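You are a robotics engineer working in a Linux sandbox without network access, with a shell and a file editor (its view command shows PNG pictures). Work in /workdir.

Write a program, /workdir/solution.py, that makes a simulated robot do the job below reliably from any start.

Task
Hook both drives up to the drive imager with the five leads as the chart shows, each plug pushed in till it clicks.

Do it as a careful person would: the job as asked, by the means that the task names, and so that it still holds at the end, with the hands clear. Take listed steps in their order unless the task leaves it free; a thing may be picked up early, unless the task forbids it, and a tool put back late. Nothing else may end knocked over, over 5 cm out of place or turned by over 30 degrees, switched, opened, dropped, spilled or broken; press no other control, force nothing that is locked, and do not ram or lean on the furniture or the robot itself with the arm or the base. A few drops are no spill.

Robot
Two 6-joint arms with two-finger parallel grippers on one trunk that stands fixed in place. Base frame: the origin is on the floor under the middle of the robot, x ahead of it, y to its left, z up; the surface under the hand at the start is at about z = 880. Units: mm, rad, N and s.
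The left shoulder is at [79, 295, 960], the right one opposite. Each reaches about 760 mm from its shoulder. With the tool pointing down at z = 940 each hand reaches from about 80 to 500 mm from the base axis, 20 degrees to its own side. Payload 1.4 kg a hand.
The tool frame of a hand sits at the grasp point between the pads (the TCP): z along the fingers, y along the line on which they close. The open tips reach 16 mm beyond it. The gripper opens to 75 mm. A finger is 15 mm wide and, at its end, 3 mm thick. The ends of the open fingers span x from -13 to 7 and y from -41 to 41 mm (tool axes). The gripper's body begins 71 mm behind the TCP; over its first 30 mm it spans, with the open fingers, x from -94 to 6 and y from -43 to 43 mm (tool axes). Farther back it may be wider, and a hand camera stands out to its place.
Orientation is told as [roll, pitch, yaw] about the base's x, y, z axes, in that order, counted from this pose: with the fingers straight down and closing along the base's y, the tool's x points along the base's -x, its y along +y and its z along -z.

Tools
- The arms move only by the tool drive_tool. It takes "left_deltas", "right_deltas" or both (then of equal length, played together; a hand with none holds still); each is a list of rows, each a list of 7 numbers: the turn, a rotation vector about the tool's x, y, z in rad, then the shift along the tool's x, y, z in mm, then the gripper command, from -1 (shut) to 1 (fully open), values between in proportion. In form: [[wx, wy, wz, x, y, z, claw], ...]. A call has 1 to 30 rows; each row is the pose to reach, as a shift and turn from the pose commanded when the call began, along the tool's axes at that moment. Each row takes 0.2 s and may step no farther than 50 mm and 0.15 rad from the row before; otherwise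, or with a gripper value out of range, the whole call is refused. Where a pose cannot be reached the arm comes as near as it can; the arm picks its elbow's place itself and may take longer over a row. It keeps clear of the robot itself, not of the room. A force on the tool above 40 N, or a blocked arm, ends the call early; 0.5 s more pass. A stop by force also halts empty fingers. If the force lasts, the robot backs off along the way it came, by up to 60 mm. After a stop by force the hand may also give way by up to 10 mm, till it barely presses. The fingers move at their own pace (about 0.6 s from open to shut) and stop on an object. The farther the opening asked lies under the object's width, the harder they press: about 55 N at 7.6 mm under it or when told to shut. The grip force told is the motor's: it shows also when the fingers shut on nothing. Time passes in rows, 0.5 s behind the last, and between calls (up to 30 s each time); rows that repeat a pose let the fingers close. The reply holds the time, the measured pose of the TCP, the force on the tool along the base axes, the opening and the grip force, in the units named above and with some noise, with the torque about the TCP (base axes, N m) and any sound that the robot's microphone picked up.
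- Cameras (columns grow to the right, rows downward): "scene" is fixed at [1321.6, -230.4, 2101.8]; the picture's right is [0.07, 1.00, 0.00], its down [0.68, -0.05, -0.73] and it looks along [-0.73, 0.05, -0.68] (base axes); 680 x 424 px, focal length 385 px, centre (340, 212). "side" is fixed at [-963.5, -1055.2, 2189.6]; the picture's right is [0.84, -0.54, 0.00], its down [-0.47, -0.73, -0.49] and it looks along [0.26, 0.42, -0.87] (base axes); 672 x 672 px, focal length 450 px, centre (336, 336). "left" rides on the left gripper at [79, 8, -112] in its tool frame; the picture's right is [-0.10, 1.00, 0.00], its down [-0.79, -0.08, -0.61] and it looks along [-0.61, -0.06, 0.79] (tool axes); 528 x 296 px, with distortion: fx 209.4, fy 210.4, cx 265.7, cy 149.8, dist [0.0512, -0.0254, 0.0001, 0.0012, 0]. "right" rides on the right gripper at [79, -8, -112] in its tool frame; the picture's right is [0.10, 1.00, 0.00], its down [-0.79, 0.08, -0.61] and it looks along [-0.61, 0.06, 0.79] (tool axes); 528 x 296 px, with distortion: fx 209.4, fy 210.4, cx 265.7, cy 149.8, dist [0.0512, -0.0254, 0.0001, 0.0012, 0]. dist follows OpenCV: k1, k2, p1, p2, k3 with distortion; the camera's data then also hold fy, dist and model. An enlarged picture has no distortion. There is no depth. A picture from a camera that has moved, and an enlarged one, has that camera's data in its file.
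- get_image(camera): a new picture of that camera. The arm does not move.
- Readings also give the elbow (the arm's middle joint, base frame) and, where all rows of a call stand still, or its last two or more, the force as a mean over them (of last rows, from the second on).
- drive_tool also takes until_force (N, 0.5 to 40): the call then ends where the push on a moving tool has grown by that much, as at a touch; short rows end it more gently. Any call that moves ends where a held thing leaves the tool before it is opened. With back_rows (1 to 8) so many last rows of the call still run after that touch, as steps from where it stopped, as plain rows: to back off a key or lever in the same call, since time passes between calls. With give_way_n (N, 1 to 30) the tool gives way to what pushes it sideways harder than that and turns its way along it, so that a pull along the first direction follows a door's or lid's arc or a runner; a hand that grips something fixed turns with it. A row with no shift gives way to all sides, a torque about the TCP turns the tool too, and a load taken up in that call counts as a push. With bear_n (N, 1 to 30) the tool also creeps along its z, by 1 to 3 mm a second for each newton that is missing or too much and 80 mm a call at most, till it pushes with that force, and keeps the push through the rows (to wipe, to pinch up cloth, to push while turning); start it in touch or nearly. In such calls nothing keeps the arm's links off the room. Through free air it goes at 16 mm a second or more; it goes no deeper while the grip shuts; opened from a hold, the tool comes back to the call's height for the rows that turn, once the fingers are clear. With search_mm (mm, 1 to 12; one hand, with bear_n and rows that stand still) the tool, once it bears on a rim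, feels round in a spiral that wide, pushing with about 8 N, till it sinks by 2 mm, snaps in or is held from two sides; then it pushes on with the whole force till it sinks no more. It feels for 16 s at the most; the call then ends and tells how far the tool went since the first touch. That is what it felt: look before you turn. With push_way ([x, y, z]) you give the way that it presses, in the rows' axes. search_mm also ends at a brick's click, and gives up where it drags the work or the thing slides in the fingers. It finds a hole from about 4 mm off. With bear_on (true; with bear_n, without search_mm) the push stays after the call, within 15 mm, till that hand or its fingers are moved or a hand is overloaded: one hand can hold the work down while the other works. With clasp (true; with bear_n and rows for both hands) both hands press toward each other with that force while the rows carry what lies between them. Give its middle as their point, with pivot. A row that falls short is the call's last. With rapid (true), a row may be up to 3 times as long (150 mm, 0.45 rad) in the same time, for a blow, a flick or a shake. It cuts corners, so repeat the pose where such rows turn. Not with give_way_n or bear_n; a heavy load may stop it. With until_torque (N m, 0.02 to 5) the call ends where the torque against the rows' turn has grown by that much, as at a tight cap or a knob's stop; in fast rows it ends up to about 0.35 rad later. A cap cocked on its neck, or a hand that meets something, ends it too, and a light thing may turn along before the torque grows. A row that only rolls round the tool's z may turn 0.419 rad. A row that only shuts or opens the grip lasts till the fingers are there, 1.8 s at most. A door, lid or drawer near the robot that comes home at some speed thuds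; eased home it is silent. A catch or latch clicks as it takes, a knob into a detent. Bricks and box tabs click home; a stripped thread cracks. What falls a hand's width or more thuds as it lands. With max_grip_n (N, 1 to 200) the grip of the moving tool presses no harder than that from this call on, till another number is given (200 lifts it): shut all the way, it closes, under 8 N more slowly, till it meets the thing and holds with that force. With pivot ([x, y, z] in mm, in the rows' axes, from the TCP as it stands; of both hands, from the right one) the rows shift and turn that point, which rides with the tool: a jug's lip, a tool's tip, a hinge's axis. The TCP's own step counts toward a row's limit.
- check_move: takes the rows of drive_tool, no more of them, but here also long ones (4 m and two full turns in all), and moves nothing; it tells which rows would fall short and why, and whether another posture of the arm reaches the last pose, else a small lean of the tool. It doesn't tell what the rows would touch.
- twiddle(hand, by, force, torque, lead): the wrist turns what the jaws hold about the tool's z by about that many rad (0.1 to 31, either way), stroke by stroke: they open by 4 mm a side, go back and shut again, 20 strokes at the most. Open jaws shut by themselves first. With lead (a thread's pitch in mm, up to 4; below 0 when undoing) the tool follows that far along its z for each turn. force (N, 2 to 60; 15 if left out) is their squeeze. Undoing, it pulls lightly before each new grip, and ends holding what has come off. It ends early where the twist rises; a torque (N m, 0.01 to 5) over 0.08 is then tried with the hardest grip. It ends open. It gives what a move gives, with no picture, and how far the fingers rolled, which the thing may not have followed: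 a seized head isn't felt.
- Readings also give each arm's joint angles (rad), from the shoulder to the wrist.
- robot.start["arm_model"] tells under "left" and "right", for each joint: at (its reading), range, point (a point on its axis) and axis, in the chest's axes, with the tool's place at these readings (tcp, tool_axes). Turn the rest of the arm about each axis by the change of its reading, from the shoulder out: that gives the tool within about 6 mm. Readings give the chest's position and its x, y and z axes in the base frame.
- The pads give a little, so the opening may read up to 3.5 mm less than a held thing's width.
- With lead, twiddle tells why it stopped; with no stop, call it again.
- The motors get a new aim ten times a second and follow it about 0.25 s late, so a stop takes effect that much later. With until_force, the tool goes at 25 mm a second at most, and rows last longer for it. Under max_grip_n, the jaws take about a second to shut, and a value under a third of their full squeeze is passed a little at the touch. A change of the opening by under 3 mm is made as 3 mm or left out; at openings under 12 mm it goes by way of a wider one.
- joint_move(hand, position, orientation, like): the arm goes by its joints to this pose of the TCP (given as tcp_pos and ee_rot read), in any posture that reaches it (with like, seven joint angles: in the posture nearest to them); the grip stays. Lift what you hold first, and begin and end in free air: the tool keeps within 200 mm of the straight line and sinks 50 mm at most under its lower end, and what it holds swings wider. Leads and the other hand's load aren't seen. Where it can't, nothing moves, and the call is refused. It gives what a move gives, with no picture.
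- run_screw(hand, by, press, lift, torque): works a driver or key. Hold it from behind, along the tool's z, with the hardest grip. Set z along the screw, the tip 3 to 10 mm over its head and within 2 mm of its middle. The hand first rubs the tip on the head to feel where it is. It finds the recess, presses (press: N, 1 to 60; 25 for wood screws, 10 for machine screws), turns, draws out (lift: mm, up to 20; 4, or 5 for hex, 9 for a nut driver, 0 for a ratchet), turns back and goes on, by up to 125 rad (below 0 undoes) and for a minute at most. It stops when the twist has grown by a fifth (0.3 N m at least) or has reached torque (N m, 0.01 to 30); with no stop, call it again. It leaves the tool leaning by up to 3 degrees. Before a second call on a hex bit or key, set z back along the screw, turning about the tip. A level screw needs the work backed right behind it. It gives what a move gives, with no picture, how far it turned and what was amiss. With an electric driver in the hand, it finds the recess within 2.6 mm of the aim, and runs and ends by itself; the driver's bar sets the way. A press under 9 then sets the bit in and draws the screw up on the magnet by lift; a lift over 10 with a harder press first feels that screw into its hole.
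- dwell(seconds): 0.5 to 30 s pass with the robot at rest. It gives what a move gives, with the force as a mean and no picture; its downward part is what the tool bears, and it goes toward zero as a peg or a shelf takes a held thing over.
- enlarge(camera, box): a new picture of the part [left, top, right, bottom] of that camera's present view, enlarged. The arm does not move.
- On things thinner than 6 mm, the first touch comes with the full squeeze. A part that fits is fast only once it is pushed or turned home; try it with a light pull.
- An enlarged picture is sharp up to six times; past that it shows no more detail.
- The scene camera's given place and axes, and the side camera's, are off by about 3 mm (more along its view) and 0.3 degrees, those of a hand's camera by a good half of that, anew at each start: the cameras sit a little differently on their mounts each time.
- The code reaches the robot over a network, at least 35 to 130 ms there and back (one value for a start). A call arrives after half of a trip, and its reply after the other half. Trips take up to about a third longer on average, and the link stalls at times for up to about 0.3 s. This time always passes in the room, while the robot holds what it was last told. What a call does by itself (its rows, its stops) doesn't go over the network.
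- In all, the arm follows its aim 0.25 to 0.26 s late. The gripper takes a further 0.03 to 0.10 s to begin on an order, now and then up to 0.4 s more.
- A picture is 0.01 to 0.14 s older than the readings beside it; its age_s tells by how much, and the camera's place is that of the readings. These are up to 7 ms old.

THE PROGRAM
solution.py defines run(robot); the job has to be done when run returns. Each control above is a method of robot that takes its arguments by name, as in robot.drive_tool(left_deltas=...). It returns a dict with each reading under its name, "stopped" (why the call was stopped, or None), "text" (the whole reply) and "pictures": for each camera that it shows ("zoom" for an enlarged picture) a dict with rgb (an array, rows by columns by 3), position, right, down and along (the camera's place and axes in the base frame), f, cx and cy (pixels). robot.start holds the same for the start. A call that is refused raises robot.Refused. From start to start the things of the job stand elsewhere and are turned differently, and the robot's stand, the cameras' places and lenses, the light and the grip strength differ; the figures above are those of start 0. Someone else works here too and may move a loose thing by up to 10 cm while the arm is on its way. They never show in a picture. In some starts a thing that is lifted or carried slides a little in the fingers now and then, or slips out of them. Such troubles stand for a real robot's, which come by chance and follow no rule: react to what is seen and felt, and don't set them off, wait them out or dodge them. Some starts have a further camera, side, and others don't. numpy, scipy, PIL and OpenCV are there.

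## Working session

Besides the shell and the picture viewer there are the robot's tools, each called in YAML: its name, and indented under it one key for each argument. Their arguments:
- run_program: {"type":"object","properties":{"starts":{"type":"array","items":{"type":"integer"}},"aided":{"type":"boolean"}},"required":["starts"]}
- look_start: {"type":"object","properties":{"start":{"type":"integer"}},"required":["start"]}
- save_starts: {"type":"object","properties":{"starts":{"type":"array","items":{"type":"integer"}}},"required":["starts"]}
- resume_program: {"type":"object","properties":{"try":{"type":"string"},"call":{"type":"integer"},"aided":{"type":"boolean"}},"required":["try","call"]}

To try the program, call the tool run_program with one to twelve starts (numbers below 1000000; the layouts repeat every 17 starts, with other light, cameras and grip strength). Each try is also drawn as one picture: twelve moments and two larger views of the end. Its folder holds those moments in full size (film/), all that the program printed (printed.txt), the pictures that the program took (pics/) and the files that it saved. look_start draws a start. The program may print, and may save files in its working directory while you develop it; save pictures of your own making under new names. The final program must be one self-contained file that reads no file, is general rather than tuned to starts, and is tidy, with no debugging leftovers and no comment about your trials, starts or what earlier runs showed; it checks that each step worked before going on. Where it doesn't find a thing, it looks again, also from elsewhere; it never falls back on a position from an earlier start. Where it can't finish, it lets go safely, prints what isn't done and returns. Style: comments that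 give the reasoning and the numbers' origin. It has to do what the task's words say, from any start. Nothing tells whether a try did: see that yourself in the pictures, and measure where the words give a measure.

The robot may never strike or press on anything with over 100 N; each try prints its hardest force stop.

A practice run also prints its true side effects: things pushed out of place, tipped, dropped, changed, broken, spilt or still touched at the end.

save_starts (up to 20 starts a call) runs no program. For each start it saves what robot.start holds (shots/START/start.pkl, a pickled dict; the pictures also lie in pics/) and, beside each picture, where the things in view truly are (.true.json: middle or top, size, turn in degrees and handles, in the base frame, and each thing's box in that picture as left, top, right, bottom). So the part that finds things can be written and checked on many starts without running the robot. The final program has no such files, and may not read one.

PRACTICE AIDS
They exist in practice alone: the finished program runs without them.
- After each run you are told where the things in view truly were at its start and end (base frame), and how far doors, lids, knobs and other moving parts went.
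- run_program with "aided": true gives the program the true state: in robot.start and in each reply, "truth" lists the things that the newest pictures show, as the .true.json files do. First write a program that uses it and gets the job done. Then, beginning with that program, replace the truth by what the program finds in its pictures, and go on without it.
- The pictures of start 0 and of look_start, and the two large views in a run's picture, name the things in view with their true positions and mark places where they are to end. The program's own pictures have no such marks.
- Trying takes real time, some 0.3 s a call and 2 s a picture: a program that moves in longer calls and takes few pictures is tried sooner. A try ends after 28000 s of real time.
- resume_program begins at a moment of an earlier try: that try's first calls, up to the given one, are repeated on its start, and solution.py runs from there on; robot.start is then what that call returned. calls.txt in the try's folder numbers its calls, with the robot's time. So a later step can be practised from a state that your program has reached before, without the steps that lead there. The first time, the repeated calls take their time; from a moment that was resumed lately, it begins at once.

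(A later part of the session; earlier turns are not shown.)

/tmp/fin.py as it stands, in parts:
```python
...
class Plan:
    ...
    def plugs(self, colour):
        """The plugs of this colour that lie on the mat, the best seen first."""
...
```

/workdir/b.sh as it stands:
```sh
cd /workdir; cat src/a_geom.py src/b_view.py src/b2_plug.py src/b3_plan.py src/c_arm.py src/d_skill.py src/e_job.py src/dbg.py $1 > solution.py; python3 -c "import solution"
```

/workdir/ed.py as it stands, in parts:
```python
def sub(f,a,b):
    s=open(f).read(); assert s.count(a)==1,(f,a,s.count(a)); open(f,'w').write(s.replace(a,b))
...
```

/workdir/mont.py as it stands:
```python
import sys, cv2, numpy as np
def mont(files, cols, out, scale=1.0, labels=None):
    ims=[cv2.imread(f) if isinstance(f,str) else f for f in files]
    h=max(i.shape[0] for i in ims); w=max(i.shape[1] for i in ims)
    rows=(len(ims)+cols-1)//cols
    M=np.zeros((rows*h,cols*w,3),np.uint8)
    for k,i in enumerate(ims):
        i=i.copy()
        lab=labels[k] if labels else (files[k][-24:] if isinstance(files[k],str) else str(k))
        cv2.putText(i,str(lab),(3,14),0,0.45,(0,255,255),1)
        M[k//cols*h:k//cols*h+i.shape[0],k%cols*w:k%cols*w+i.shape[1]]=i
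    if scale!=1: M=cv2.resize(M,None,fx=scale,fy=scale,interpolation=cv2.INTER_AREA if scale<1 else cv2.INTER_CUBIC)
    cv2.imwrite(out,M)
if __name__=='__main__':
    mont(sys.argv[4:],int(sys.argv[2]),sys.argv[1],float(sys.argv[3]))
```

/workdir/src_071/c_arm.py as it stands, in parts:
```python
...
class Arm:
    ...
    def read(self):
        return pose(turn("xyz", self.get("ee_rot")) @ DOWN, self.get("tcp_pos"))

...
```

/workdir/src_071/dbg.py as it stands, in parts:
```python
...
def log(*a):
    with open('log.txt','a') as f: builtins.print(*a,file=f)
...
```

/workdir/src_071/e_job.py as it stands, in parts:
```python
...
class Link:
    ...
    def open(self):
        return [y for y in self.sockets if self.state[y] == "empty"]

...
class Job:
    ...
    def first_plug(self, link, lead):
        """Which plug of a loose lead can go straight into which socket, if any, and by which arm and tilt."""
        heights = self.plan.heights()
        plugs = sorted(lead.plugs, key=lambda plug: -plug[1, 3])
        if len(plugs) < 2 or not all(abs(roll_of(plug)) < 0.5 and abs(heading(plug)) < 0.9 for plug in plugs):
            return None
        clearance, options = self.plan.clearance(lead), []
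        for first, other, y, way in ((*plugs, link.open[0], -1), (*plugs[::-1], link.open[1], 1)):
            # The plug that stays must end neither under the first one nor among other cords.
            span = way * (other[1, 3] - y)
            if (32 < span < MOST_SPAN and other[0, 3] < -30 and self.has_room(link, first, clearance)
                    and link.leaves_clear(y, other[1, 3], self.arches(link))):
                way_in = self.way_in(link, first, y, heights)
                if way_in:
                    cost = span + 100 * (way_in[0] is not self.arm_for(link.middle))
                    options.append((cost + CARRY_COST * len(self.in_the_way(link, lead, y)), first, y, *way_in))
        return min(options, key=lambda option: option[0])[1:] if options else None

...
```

```bash
cd /workdir; grep -h -e "in socket" -e AGAIN -e "  push" runs/071_start330/log.txt | tail -22 | tr -s ' ' | cut -c1-120; echo; grep -H "in socket" runs/071_*/log.txt | tr -s ' ' | grep -E "\[ ?-[5-9]\.|0\.[0-6][0-9]?$" | cut -c1-150
```

```text
 push 32 snap 9.9 [-2. 0. -2.]
 push 18 None 9.5 [-0.6 0.8 -3.4]
 push 18 None 5.6 [-0.8 0.6 -2.2]
 push 26 snap 8.7 [-1.7 0.9 -2.9]
 push 18 None 8.7 [-2.2 0.1 -2.4]
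 push 18 snap 7.8 [-4.1 0.1 -4.3]
 push 18 None 7.7 [-3.7 -0.3 -3.2]
 in socket blue -229.0 [0.2 0.5 0. ] ypr [-0.8 -1.6 -0.7] 0.92
 in socket yellow -185.0 [0.1 0.3 0.1] ypr [-0.4 -1.4 -0.1] 0.88
 in socket blue -92 [-1.5 -1.1 -0. ] ypr [ 1.1 -1. 0.3] 0.84
 in socket blue -92 [-1.4 -1. -0. ] ypr [ 1.2 -1.5 0.4] 0.84
AGAIN blue -92 1.4500616446233066
 push 18 None 10.2 [ 0.1 3.1 -0.1]
 push 26 None 10.3 [-4. -1.7 -2.7]
 in socket blue -92 [ 0. -0.6 -0. ] ypr [-0. -1. 0.3] 0.84
 in socket yellow -45 [-0.1 -0.9 -0. ] ypr [ 0.3 0.2 -0.3] 0.81
 in socket green 3 [ 0.2 0.3 -0. ] ypr [-1.5 0.5 -0.1] 0.85
 in socket red 43 [-0.2 0.5 -0. ] ypr [-0.5 -1.4 -0.2] 0.85
 in socket yellow 90 [-0.3 0.4 -0. ] ypr [-0.4 0.3 0. ] 0.81
 in socket green 177.0 [-0.6 -0.3 0. ] ypr [ 0.3 -0.1 0.9] 0.86
 in socket red 210.0 [0. 0. 0.] ypr [ 0.2 -2. 0.9] 0.93
 in socket yellow 249.0 [-0.2 0. 0.1] ypr [ 0.1 -0.8 0. ] 0.88

runs/071_start311/log.txt: in socket green 3 [-6.6 -0. -0. ] ypr [-0.3 0.2 0. ] 0.1
runs/071_start311/log.txt: in socket green 3 [-6.5 -0.1 -0. ] ypr [-0.5 0.2 0. ] 0.09
runs/071_start328/log.txt: in socket green 3 [-0.3 0.1 -0. ] ypr [-0.2 -0. -0. ] 0.06
runs/071_start328/log.txt: in socket green 3 [-0.3 -0. -0. ] ypr [ 0.2 0. -0. ] 0.06
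runs/071_start333/log.txt: in socket yellow 90 [-1.2 0.1 0. ] ypr [-1.1 -0.4 0.2] 0.24
runs/071_start333/log.txt: in socket yellow 90 [-5.5 0.1 -0. ] ypr [-0.9 0.5 0.1] 0.16
```

```bash
cd /workdir; sed -n 126,150p runs/071_start328/calls.txt | cut -c1-110; cat pic.py; ls runs/071_start328/pics | sed -n 40,70p
```

```text
126 216.2 s enlarge
127 221.4 s drive_tool
128 221.4 s enlarge
129 221.6 s enlarge
130 224.6 s drive_tool
131 225.8 s drive_tool
132 227.0 s drive_tool
133 228.1 s drive_tool
134 229.3 s drive_tool
135 230.7 s drive_tool
136 231.7 s drive_tool
137 232.5 s joint_move
138 235.3 s drive_tool
139 235.3 s enlarge
140 235.5 s enlarge
141 239.6 s drive_tool
142 239.6 s enlarge
143 239.8 s enlarge
144 241.1 s drive_tool
145 242.1 s drive_tool
146 242.1 s enlarge
147 242.2 s enlarge
148 244.9 s drive_tool
149 245.0 s enlarge
150 245.2 s enlarge
import sys,glob,json,re,os
from mont import mont
import subprocess
def pics(run):
    # map call number -> zoom picture
    R=[json.loads(l) for l in open(run+'/rec.jsonl')]
    calls=[r['n'] for r in R if r['call']=='enlarge']
    files=sorted(glob.glob(run+'/pics/*_zoom.png'),key=lambda f:int(os.path.basename(f).split('_')[0]))
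    return dict(zip(calls,files))
if __name__=='__main__':
    run=sys.argv[1]; m=pics(run); fs=[]
    for a in sys.argv[4:]:
        if a.startswith('p'): fs.append(f'{run}/plan{int(a[1:]):03d}.png')
        else: fs.append(m[min(c for c in m if c>=int(a))])
    print(fs)
    subprocess.run(['python3','mont.py','v/m.png',sys.argv[2],sys.argv[3],*fs])
056_zoom.png
060_zoom.json
060_zoom.png
061_zoom.json
061_zoom.png
063_zoom.json
063_zoom.png
068_zoom.json
068_zoom.png
070_zoom.json
070_zoom.png
081_zoom.json
081_zoom.png
087_zoom.json
087_zoom.png
088_zoom.json
088_zoom.png
090_zoom.json
090_zoom.png
094_zoom.json
094_zoom.png
095_zoom.json
095_zoom.png
097_zoom.json
097_zoom.png
100_zoom.json
100_zoom.png
101_zoom.json
101_zoom.png
103_zoom.json
103_zoom.png
```

```bash
cd /workdir; python3 pic.py runs/071_start328 3 0.75 128 129 139 142 149 155
```

```text
['runs/071_start328/pics/154_zoom.png', 'runs/071_start328/pics/155_zoom.png', 'runs/071_start328/pics/166_zoom.png', 'runs/071_start328/pics/169_zoom.png', 'runs/071_start328/pics/176_zoom.png', 'runs/071_start328/pics/184_zoom.png']
```

View /workdir/v/m.png

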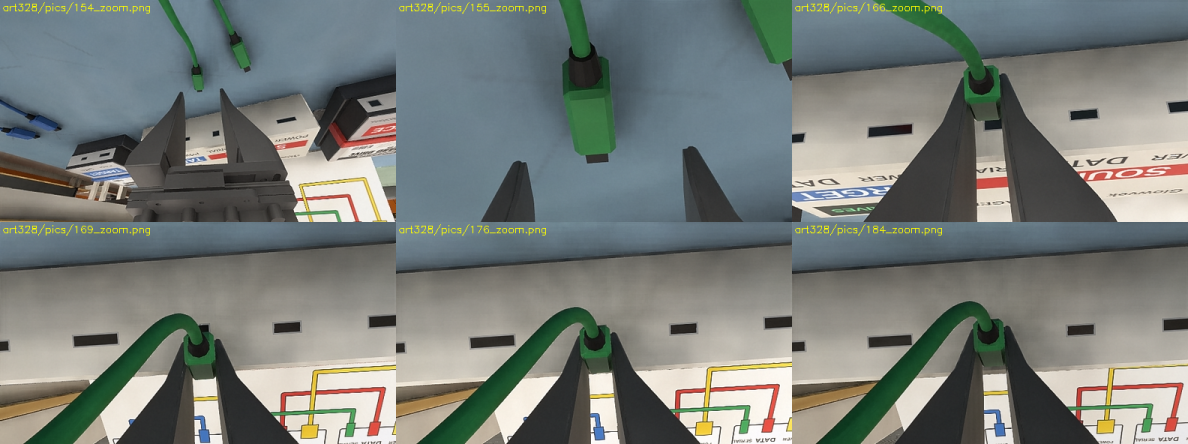

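```bash
cd /workdir; cat > /tmp/pit.py <<'E'
import glob,re,numpy as np
rows=[]
for run in sorted(glob.glob('runs/0*')):
    if int(run[5:8])<39: continue
    try: L=open(run+'/log.txt').read().split('\n')
    except: continue
    cur=None
    def flush():
        if cur: rows.append(cur)
    for l in L:
        if l.startswith('PLUG'):
            flush()
            nums=[float(x) for x in re.findall(r'-?\d+\.?\d*',l)]
            cur=dict(run=run[5:],col=l.split()[1],p=nums[:3],ypr=nums[3:6],to=nums[6],res='none',tips=0,hover=None,first=None)
        elif cur and l.startswith('   hover') and cur['hover'] is None:
            n=[float(x) for x in re.findall(r'-?\d+\.?\d*',l)]; cur['hover']=n
        elif cur and l.startswith('    tip') and cur['res']=='none':
            cur['tips']+=1
            if cur['first'] is None: cur['first']=[float(x) for x in re.findall(r'-?\d+\.?\d*',l)][:6]
        elif cur and 'PUSH OK' in l: cur['res']='ok'
        elif cur and 'PUSH FAILED' in l: cur['res']='fail'
    flush()
print(len(rows))
for lo,hi in ((-90,-5),(-5,5),(5,9),(9,12),(12,15),(15,20),(20,90)):
    r=[x for x in rows if lo<=x['ypr'][1]<hi]
    print(lo,hi,len(r),{k:sum(x['res']==k for x in r) for k in ('ok','fail','none')},'tips',np.mean([x['tips'] for x in r]).round(1) if r else 0)
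for x in rows:
    if x['ypr'][1]>=9 and (x['res']!='ok' or x['tips']>4 or x['col']=='green'):
        h=x['hover']; print(x['run'],x['col'],int(x['to']),x['p'][2],x['ypr'][1],'hover',h and len(h)>6 and (h[2],h[4],round(h[6],2)),'first',x['first'] and x['first'][4],x['res'],x['tips'])
E
python3 /tmp/pit.py
```

```text
1055
-90 -5 1 {'ok': 1, 'fail': 0, 'none': 0} tips 2.0
-5 5 988 {'ok': 926, 'fail': 15, 'none': 47} tips 2.5
5 9 31 {'ok': 30, 'fail': 0, 'none': 1} tips 2.8
9 12 8 {'ok': 6, 'fail': 0, 'none': 2} tips 1.5
12 15 14 {'ok': 6, 'fail': 1, 'none': 7} tips 2.4
15 20 11 {'ok': 3, 'fail': 7, 'none': 1} tips 4.4
20 90 2 {'ok': 2, 'fail': 0, 'none': 0} tips 2.0
048_start5018 yellow -185 11.0 13.0 hover (12.6, 4.9, 0.88) first None none 0
048_start5018 yellow -185 10.6 13.0 hover (12.4, 4.9, 0.86) first None none 0
048_start5018 yellow -185 10.5 13.1 hover (12.5, 4.8, 0.85) first None none 0
048_start5018 yellow -185 10.0 13.8 hover (12.5, 4.8, 0.86) first None none 0
048_start5018 yellow -185 10.0 13.8 hover (12.4, 4.6, 0.88) first None none 0
052_start204 red 43 9.7 13.6 hover (10.7, 13.8, 1.0) first 1.9 ok 6
052_start205 blue -92 10.1 15.1 hover (11.1, 18.9, 0.53) first None none 0
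052_start205 blue -92 10.2 14.7 hover (10.8, 19.9, 0.56) first None none 0
052_start205 blue -92 10.5 14.3 hover (10.7, 19.8, 0.59) first None none 0
052_start205 blue -92 8.1 9.4 hover (10.7, 20.3, 0.56) first None none 0
052_start205 blue -92 8.0 11.5 hover (12.2, 18.6, 0.62) first None none 0
052_start207 green 3 11.3 16.0 hover (10.2, 14.8, 0.98) first -0.1 ok 2
065_start277 green 3 11.1 17.5 hover (4.1, 1.9, 0.57) first 24.8 fail 2
065_start277 green 3 11.0 17.8 hover (7.9, 16.3, 0.78) first 7.9 fail 7
065_start294 green 3 10.6 16.5 hover (8.6, 15.2, 0.83) first 9.5 fail 2
065_start294 green 3 10.8 18.1 hover (10.7, 16.7, 0.66) first 6.6 fail 2
071_start311 green 3 10.9 17.3 hover (8.6, 15.0, 0.83) first 10.8 fail 16
071_start311 green 3 11.1 17.3 hover (7.3, 15.5, 0.81) first 0.1 fail 3
071_start328 green 3 11.7 12.7 hover (2.9, 4.7, 0.7) first 25.4 fail 16
071_start328 green 3 10.8 17.8 hover (11.0, 16.9, 0.63) first -1.1 fail 10
```

```bash
cd /workdir; cat src/b2_plug.py
```

```text
# ---------------------------------------------------------------- the plugs

# A plug's frame lies in the middle of its body, x toward its tip, z across its flat faces.
KIND = {"yellow": "power", "red": "data", "blue": "data", "green": "serial"}
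WIDTH = {"power": 24.0, "data": 15.0, "serial": 12.0}
TIP = {"power": (19.2, 3.5), "data": (10.5, 3.2), "serial": (7.5, 6.0)}
HALF_BODY, THICKNESS, TIP_LENGTH, BOOT_LENGTH, CHAMFER = 14.0, 11.0, 7.0, 8.0, 1.5
BOOT_RADII, CORD_RADIUS = (4.0, 3.0), 2.0
# The way from the mat's hue to each lead's, and how far along it a pixel is half in.
HUE = {"blue": ((-0.2, 0.98), 0.16), "green": ((-0.6, -0.8), 0.36),
       "red": ((0.99, 0.1), 0.62), "yellow": ((0.1, -0.99), 0.62)}


def hue_of(rgb):
    """ln(red / green) and ln(blue / green): shade doesn't change them, a colour cast only adds to them."""
    return np.log((rgb[..., ::2] + 6.0) / (rgb[..., 1:2] + 6.0))


def commonest_hue(rgb):
    """The hue of the largest share of these pixels. A camera's cast can give grey things the hue that
    the blue mat has in another camera, so the mat is known by its extent alone."""
    hue = hue_of(rgb).reshape(-1, 2)
    counts, *edges = np.histogram2d(*hue.T, bins=100, range=[(-1, 1)] * 2)
    peak = np.unravel_index(ndimage.gaussian_filter(counts, 1.5).argmax(), counts.shape)
    near = np.linalg.norm(hue - [edge[k:k + 2].mean() for edge, k in zip(edges, peak)], axis=1) < 0.06
    return np.median(hue[near] if near.any() else hue, axis=0).astype(np.float32)


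def colour_maps(rgb, mat):
    """How surely (0 to 1) each pixel has each lead's colour, is black, or shows the mat."""
    hue = hue_of(rgb) - mat
    a, b = hue[..., 0], hue[..., 1]
    sector = {"blue": b > 0.6 * a, "green": (a < 0) & (b < 0.2 * a),
              "red": b > -0.7 * a, "yellow": (a > 0) & (b < -0.9 * a)}
    maps = {colour: np.clip(hue @ np.array(way, np.float32) / half - 0.5, 0, 1) * sector[colour]
            for colour, (way, half) in HUE.items()}
    maps["mat"] = np.clip(2 - np.hypot(a, b) / 0.06, 0, 1)
    bare = maps["mat"] > 0.5
    level = np.median(rgb[bare].max(1)) if bare.mean() > 0.05 else 130.0
    maps["black"] = np.clip(np.log(level / (rgb.max(2) + 1)) - 0.3, 0, 1).astype(np.float32)
    return maps


def plug_parts(kind):
    """The corners of three convex solids: boot, body and tip."""
    signs = np.array([(x, y, z) for x in (-1, 1) for y in (-1, 1) for z in (-1, 1)])
    half = np.array([HALF_BODY, WIDTH[kind] / 2, THICKNESS / 2])
    body = np.vstack([signs * (half - CHAMFER * (1 - e)) for e in np.eye(3)])
    tip = signs * np.r_[TIP_LENGTH, TIP[kind]] / 2 + [HALF_BODY + TIP_LENGTH / 2, 0, 0]
    boot = np.array([(x, r * np.cos(a), r * np.sin(a)) for a in np.arange(10) * np.pi / 5
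                     for x, r in zip((-HALF_BODY, -HALF_BODY - BOOT_LENGTH), BOOT_RADII)])
    return boot, body, tip


PARTS = {kind: plug_parts(kind) for kind in WIDTH}
# The ways in which a plug can rest: its roll and pitch, its height over the lowest that these allow,
# how unsure such a guess is (rad and mm), and a handicap.
RESTS = [(0, 0, 0, (0.1, 0.06, 0.3, 5, 5, 1.5), 0.0),              # flat
         (np.pi / 2, 0, 0, (0.1, 0.3, 0.06, 5, 1.5, 5), 0.08),     # on its side
         (0, 0.42, 0, (0.2, 0.2, 0.3, 4, 5, 3), 0.08),             # on its tip, held up by the cord
         (0, 0, 2.5, (0.35, 0.25, 0.3, 5, 5, 2), 0.12),            # across a cord
         (0.8, 0, 0, (0.3, 0.3, 0.3, 5, 4, 4), 0.12),              # on either long edge, held by a twisted cord
         (-0.8, 0, 0, (0.3, 0.3, 0.3, 5, 4, 4), 0.12)]


def plug_outline(view, plug, kind):
    """Points on the plug's visible outlines (its own frame), their pixels, the inward normals
    there, and which of them belong to the coloured body."""
    to_camera = inv(view.camera) @ plug
    eye = inv(to_camera)[:3, 3]
    order = (0, 1, 2) if eye[0] < -HALF_BODY else (2, 1, 0) if eye[0] > HALF_BODY else (1, 0, 2)
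    mm = view.f / max(to_camera[2, 3], 1)
    found, nearer = [], []
    for k in order:
        corners = PARTS[kind][k]
        uv = view.pixels(apply(to_camera, corners))
        ring = cv2.convexHull(uv.astype(np.float32), returnPoints=False).ravel()
        side = uv[np.roll(ring, -1)] - uv[ring]
        length = np.linalg.norm(side, axis=1) + 1e-9
        inward = side[:, ::-1] * [-1, 1] / length[:, None]
        ends = np.cumsum(length)
        run = np.arange(0.5 * mm, ends[-1], mm)
        i = np.searchsorted(ends, run)
        share = ((ends[i] - run) / length[i])[:, None]
        points = corners[ring][i] * share + corners[np.roll(ring, -1)][i] * (1 - share)
        pixels = view.pixels(apply(to_camera, points))
        keep = points[:, 0] > -HALF_BODY - BOOT_LENGTH + 0.5       # the cord leaves there
        for start, normal in nearer:
            keep &= ((pixels[:, None] - start) * normal).sum(2).min(1) < -0.5 * mm
        nearer.append((uv[ring], inward))
        found.append(np.c_[points, pixels, inward[i], np.full(len(i), k == 1)][keep])
    points, pixels, inward, coloured = np.split(np.vstack(found), [3, 5, 7], axis=1)
    return points, pixels, inward, coloured[:, 0] > 0


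def fit_plug(view, colour, plug, spread, reach_mm=3.0):
    """Refine a plug's pose on its outlines. spread is the covariance of the guess's error (a twist
    in its own frame). Gives the pose and the share of the outline that was found."""
    stiffness, error = np.linalg.inv(spread), np.zeros(6)
    mm = view.f / max(apply(inv(view.camera), plug[:3, 3])[2], 1)
    noise = max(0.5, 0.15 * mm)
    for reach in np.maximum(mm * np.geomspace(reach_mm, 0.6, 6), 2.0):
        now = plug @ twist(error)
        points, uv, inward, coloured = plug_outline(view, now, KIND[colour])
        # The maps tell which edge is the plug's, the picture itself tells exactly where it is.
        gate = np.where(coloured[:, None], *(rises(view.maps[c], uv, inward, reach, 2) for c in (colour, "black")))
        contrast = np.linalg.norm(rises(view.soft, uv, inward, reach), axis=2)
        offset, rise = nearest_peaks(np.clip(2 * gate - 0.2, 0, 1) * np.sqrt(contrast))
        usable = view.inside(uv) & (rise > 0.8)
        to_camera = inv(view.camera) @ now
        grad = normal_flow(view, apply(to_camera, points), inward)[:, 3:] @ to_camera[:3, :3]
        J, change = np.c_[np.cross(points, grad), grad], np.zeros(6)
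        for scale in np.array([2.0, 1.4, 1.0, 1.0]) * max(reach / 4, noise):
            miss = offset - J @ change
            weight = usable / (1 + (miss / scale) ** 2) ** 2 / scale**2 / 3
            change = np.linalg.solve(J.T @ (J * weight[:, None]) + stiffness,
                                     J.T @ (weight * offset) - stiffness @ error)
        error = untwist(twist(error) @ twist(change))
    return plug @ twist(error), np.mean(usable & (np.abs(miss) < 2.2 * noise))


def lying(x, y, yaw, kind, roll=0.0, pitch=0.0):
    """The pose of a plug that rests on the bench."""
    rot = turn("ZYX", [yaw, pitch, roll])
    return pose(rot, (x, y, -(np.vstack(PARTS[kind]) @ rot[2]).min()))


def cord_leaves(view, colour, plug):
    """How much more of the lead's colour lies behind the boot than ahead of the tip (-1 to 1)."""
    def most(x):
        across = [[(x * (HALF_BODY + 8 + d), y, -1) for y in np.linspace(-d, d, 7) / 2] for d in (3, 5, 8, 11)]
        return sample(view.maps[colour], view.project(apply(plug, across))).max(1).mean()
    return most(-1) - most(1)


def plug_at(view, colour, near, yaws=np.arange(24) * np.pi / 12):
    """The plug of this colour that lies within 11 mm of a point: its pose and how well it fits."""
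    kind, mm = KIND[colour], view.f / apply(inv(view.camera), near)[2]
    maps = [cv2.GaussianBlur(view.maps[c], (0, 0), 0.8 * mm) for c in (colour, "black")]
    shifts = np.stack(np.meshgrid(*[np.arange(-11, 11.3, 1.6)] * 2), -1).reshape(-1, 2) * mm

    def best_shifted(plug):
        """The guess moved to where its outline has most colour just inside and least just outside."""
        _, uv, inward, coloured = plug_outline(view, plug, kind)
        inner, outer = (np.where(coloured[:, None], *(sample(m, line[:, None] + shifts) for m in maps))
                        for line in (uv + 1.5 * mm * inward, uv - 1.5 * mm * inward))
        score = (inner - outer).mean(0)
        middle = view.on_level(view.project(plug[:3, 3]) + shifts[score.argmax()], plug[2, 3])
        plug = pose(plug[:3, :3], middle if np.isfinite(middle).all() else plug[:3, 3])
        return score.max() + 0.2 * cord_leaves(view, colour, plug), plug

    best = (None, 0.0)
    for roll, pitch, raised, spread, handicap in RESTS:
        if best[1] + handicap < 1:
            guesses = [shift(z=raised) @ lying(*near[:2], yaw, kind, roll, pitch) for yaw in yaws]
            _, guess = max(map(best_shifted, guesses), key=lambda found: found[0])
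            plug, share = fit_plug(view, colour, guess, np.diag(np.square(spread)), 4)
            if share - handicap > best[1]:
                best = plug, share
    return best
```

```bash
cd /workdir; for s in 311 328 309 333; do echo == $s; grep -v -e "cal fit" -e RESYNC -e "in hand" runs/071_start$s/log.txt | grep -B5 -A5 "passed its limit" | tr -s ' ' | cut -c1-125; done
```

```text
== 311
 tip [-18.1 -3.1 4.2] ypr [ 1.6 0.1 -0.4] miss [-3.92 -4.21] aim [0. 0.7] tcp [430.9 -45.5 794.7]
 tip [ 3. -0.9 -1.8] ypr [-1.5 6.3 -4.9] miss [-0.75 -0.72] aim [0. 0.7] tcp [453.4 -40.3 793.4]
 push 18 None 4.1 [ 1.2 -3.5 -1.7]
 push 26 None 4.2 [-4.9 2.8 -0.4]
 push 32 None 4.6 [-4.8 1.2 1.1]
STOP stopped in row 5 (left hand): the force on the tool passed its limit at 44 N (the readings are from after the stop); the
 push 38 None -3.6 [-2.9 3.3 1.5]
 tip [2.4 7. 6. ] ypr [-1.5 -5.4 5.3] miss [7.02 6.63] aim [0. 0.7] tcp [445. -29.8 790. ]
 stuck -5.10943291388638
 PUSH FAILED True
 in socket green 3 [-6.6 -0. -0. ] ypr [-0.3 0.2 0. ] 0.1
== 328
 tip [-13.6 -1.4 -3.4] ypr [0.1 0. 0.4] miss [ -1.97 -10.38] aim [-0.25 -6. ] tcp [425. -43.2 791.9]
 tip [ 8.7 0.3 -2.9] ypr [ 1. -1.8 -1.2] miss [0.59 0.68] aim [-0.25 -6. ] tcp [448.6 -40.9 791.8]
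 push 18 None 10.4 [-2. -0.8 0.4]
 push 26 None 10.4 [-5.6 2.5 -0.7]
 push 32 None 10.3 [-5.9 4.8 0. ]
STOP stopped in row 6 (left hand): the force on the tool passed its limit at 40 N (the readings are from after the stop); the
 push 38 None 2.2 [-5. 3.7 -0.1]
STOP stopped in row 5 (left hand): the force on the tool passed its limit at 50 N (the readings are from after the stop); the
 push 44 None 14.9 [-3. 3.9 2.3]
 stuck 10.665430647888625
 PUSH FAILED True
FELL SHORT [-2.58 13.44 19.52]
 in socket green 3 [-0.3 0.1 -0. ] ypr [-0.2 -0. -0. ] 0.06
== 309
209 down left [-87.8 233.4 21.6] [ 64.9 -21.7 -0.2] cmd-read [-0.9 -0.4 -8.8] dq [ -1 25 1 -19 -5 2] F [-2. -0.5 5.5] M [ 0.0
210 shut left [-88.3 234.1 21.6] [ 64.6 -21.7 0.2] cmd-read [-0.4 -1.1 -8.7] dq [ 0 22 6 -27 -6 5] F [-2.6 -0.1 4.6] M [0.01 
 tip [-12.2 0.6 3.5] ypr [ 0.8 -0.3 -0.1] miss [-0.05 -2.61] aim [0.96 0.65] tcp [491.5 274.2 791.8]
 tip [ 0.8 0.8 -0.2] ypr [0.2 0.2 0.3] miss [ 0.78 -0.17] aim [0.96 0.65] tcp [505.2 275. 789.8]
 push 18 None 2.1 [-1.8 0.8 1.3]
STOP stopped in row 4 (left hand): the force on the tool passed its limit at 40 N (the readings are from after the stop); the
 push 26 snap 7.4 [ 1.1 -0.9 -2.8]
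 push 18 None 8.4 [-0.9 -1.4 -0.5]
 PUSH OK
===== ('source power', 'imager source power')
236 seen blue (-68,-309,-5) (-75,-234,3) [300, 300]
== 333
 tip [2.1 0.8 2.3] ypr [0.2 0. 0.4] miss [0.73 3.05] aim [ 0.1 -0.17] tcp [499.8 -75.8 797.2]
 tip [-8.2 1.6 1.8] ypr [-0.2 -1.1 -0.4] miss [ 2.02 -2.5 ] aim [-0.41 -2.31] tcp [486.2 -74.2 795.4]
 tip [ 4.8 0.2 -1.7] ypr [ 0. 0.8 -0.1] miss [-0.08 0.31] aim [-0.41 -2.31] tcp [500.3 -76.8 794.3]
 push 18 None 7.7 [0.4 1.7 0.2]
 push 26 None 8.0 [-6.4 -2.4 -2.1]
STOP stopped in row 5 (right hand): the force on the tool passed its limit at 40 N (the readings are from after the stop); th
 push 32 snap 10.6 [-4.7 -1.7 -2.5]
 push 18 None 12.0 [-2.6 0.9 0.7]
 PUSH OK
===== ('imager target data', 'target data')
425 seen blue (-77,-247,1) (-67,-282,16) [300, 300]
```

```bash
cd /workdir; cat > /tmp/e1.py <<'E'
from ed import *
sub('src/e_job.py','''        for first, other, y, way in ((*plugs, link.open[0], -1), (*plugs[::-1], link.open[1], 1)):
            # The plug that stays''','''        for first, other, y, way in ((*plugs, link.open[0], -1), (*plugs[::-1], link.open[1], 1)):
            if first[2, 0] < -0.17:     # a cord that holds its rear up by 10 degrees would turn it in the fingers
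                continue
            # The plug that stays''')
E
PYTHONPATH=. python3 /tmp/e1.py; sh b.sh; python3 final.py /tmp/fin.py; grep -n -A4 "for first, other, y, way" solution.py
```

```text
undefined set()
unused []
unused attrs []
1966 lines; 0 over 120
1786:        for first, other, y, way in ((*plugs, link.open[0], -1), (*plugs[::-1], link.open[1], 1)):
1787-            if first[2, 0] < -0.17:     # a cord that holds its rear up by 10 degrees would turn it in the fingers
1788-                continue
1789-            # The plug that stays must end neither under the first one nor among other cords.
1790-            span = way * (other[1, 3] - y)
```

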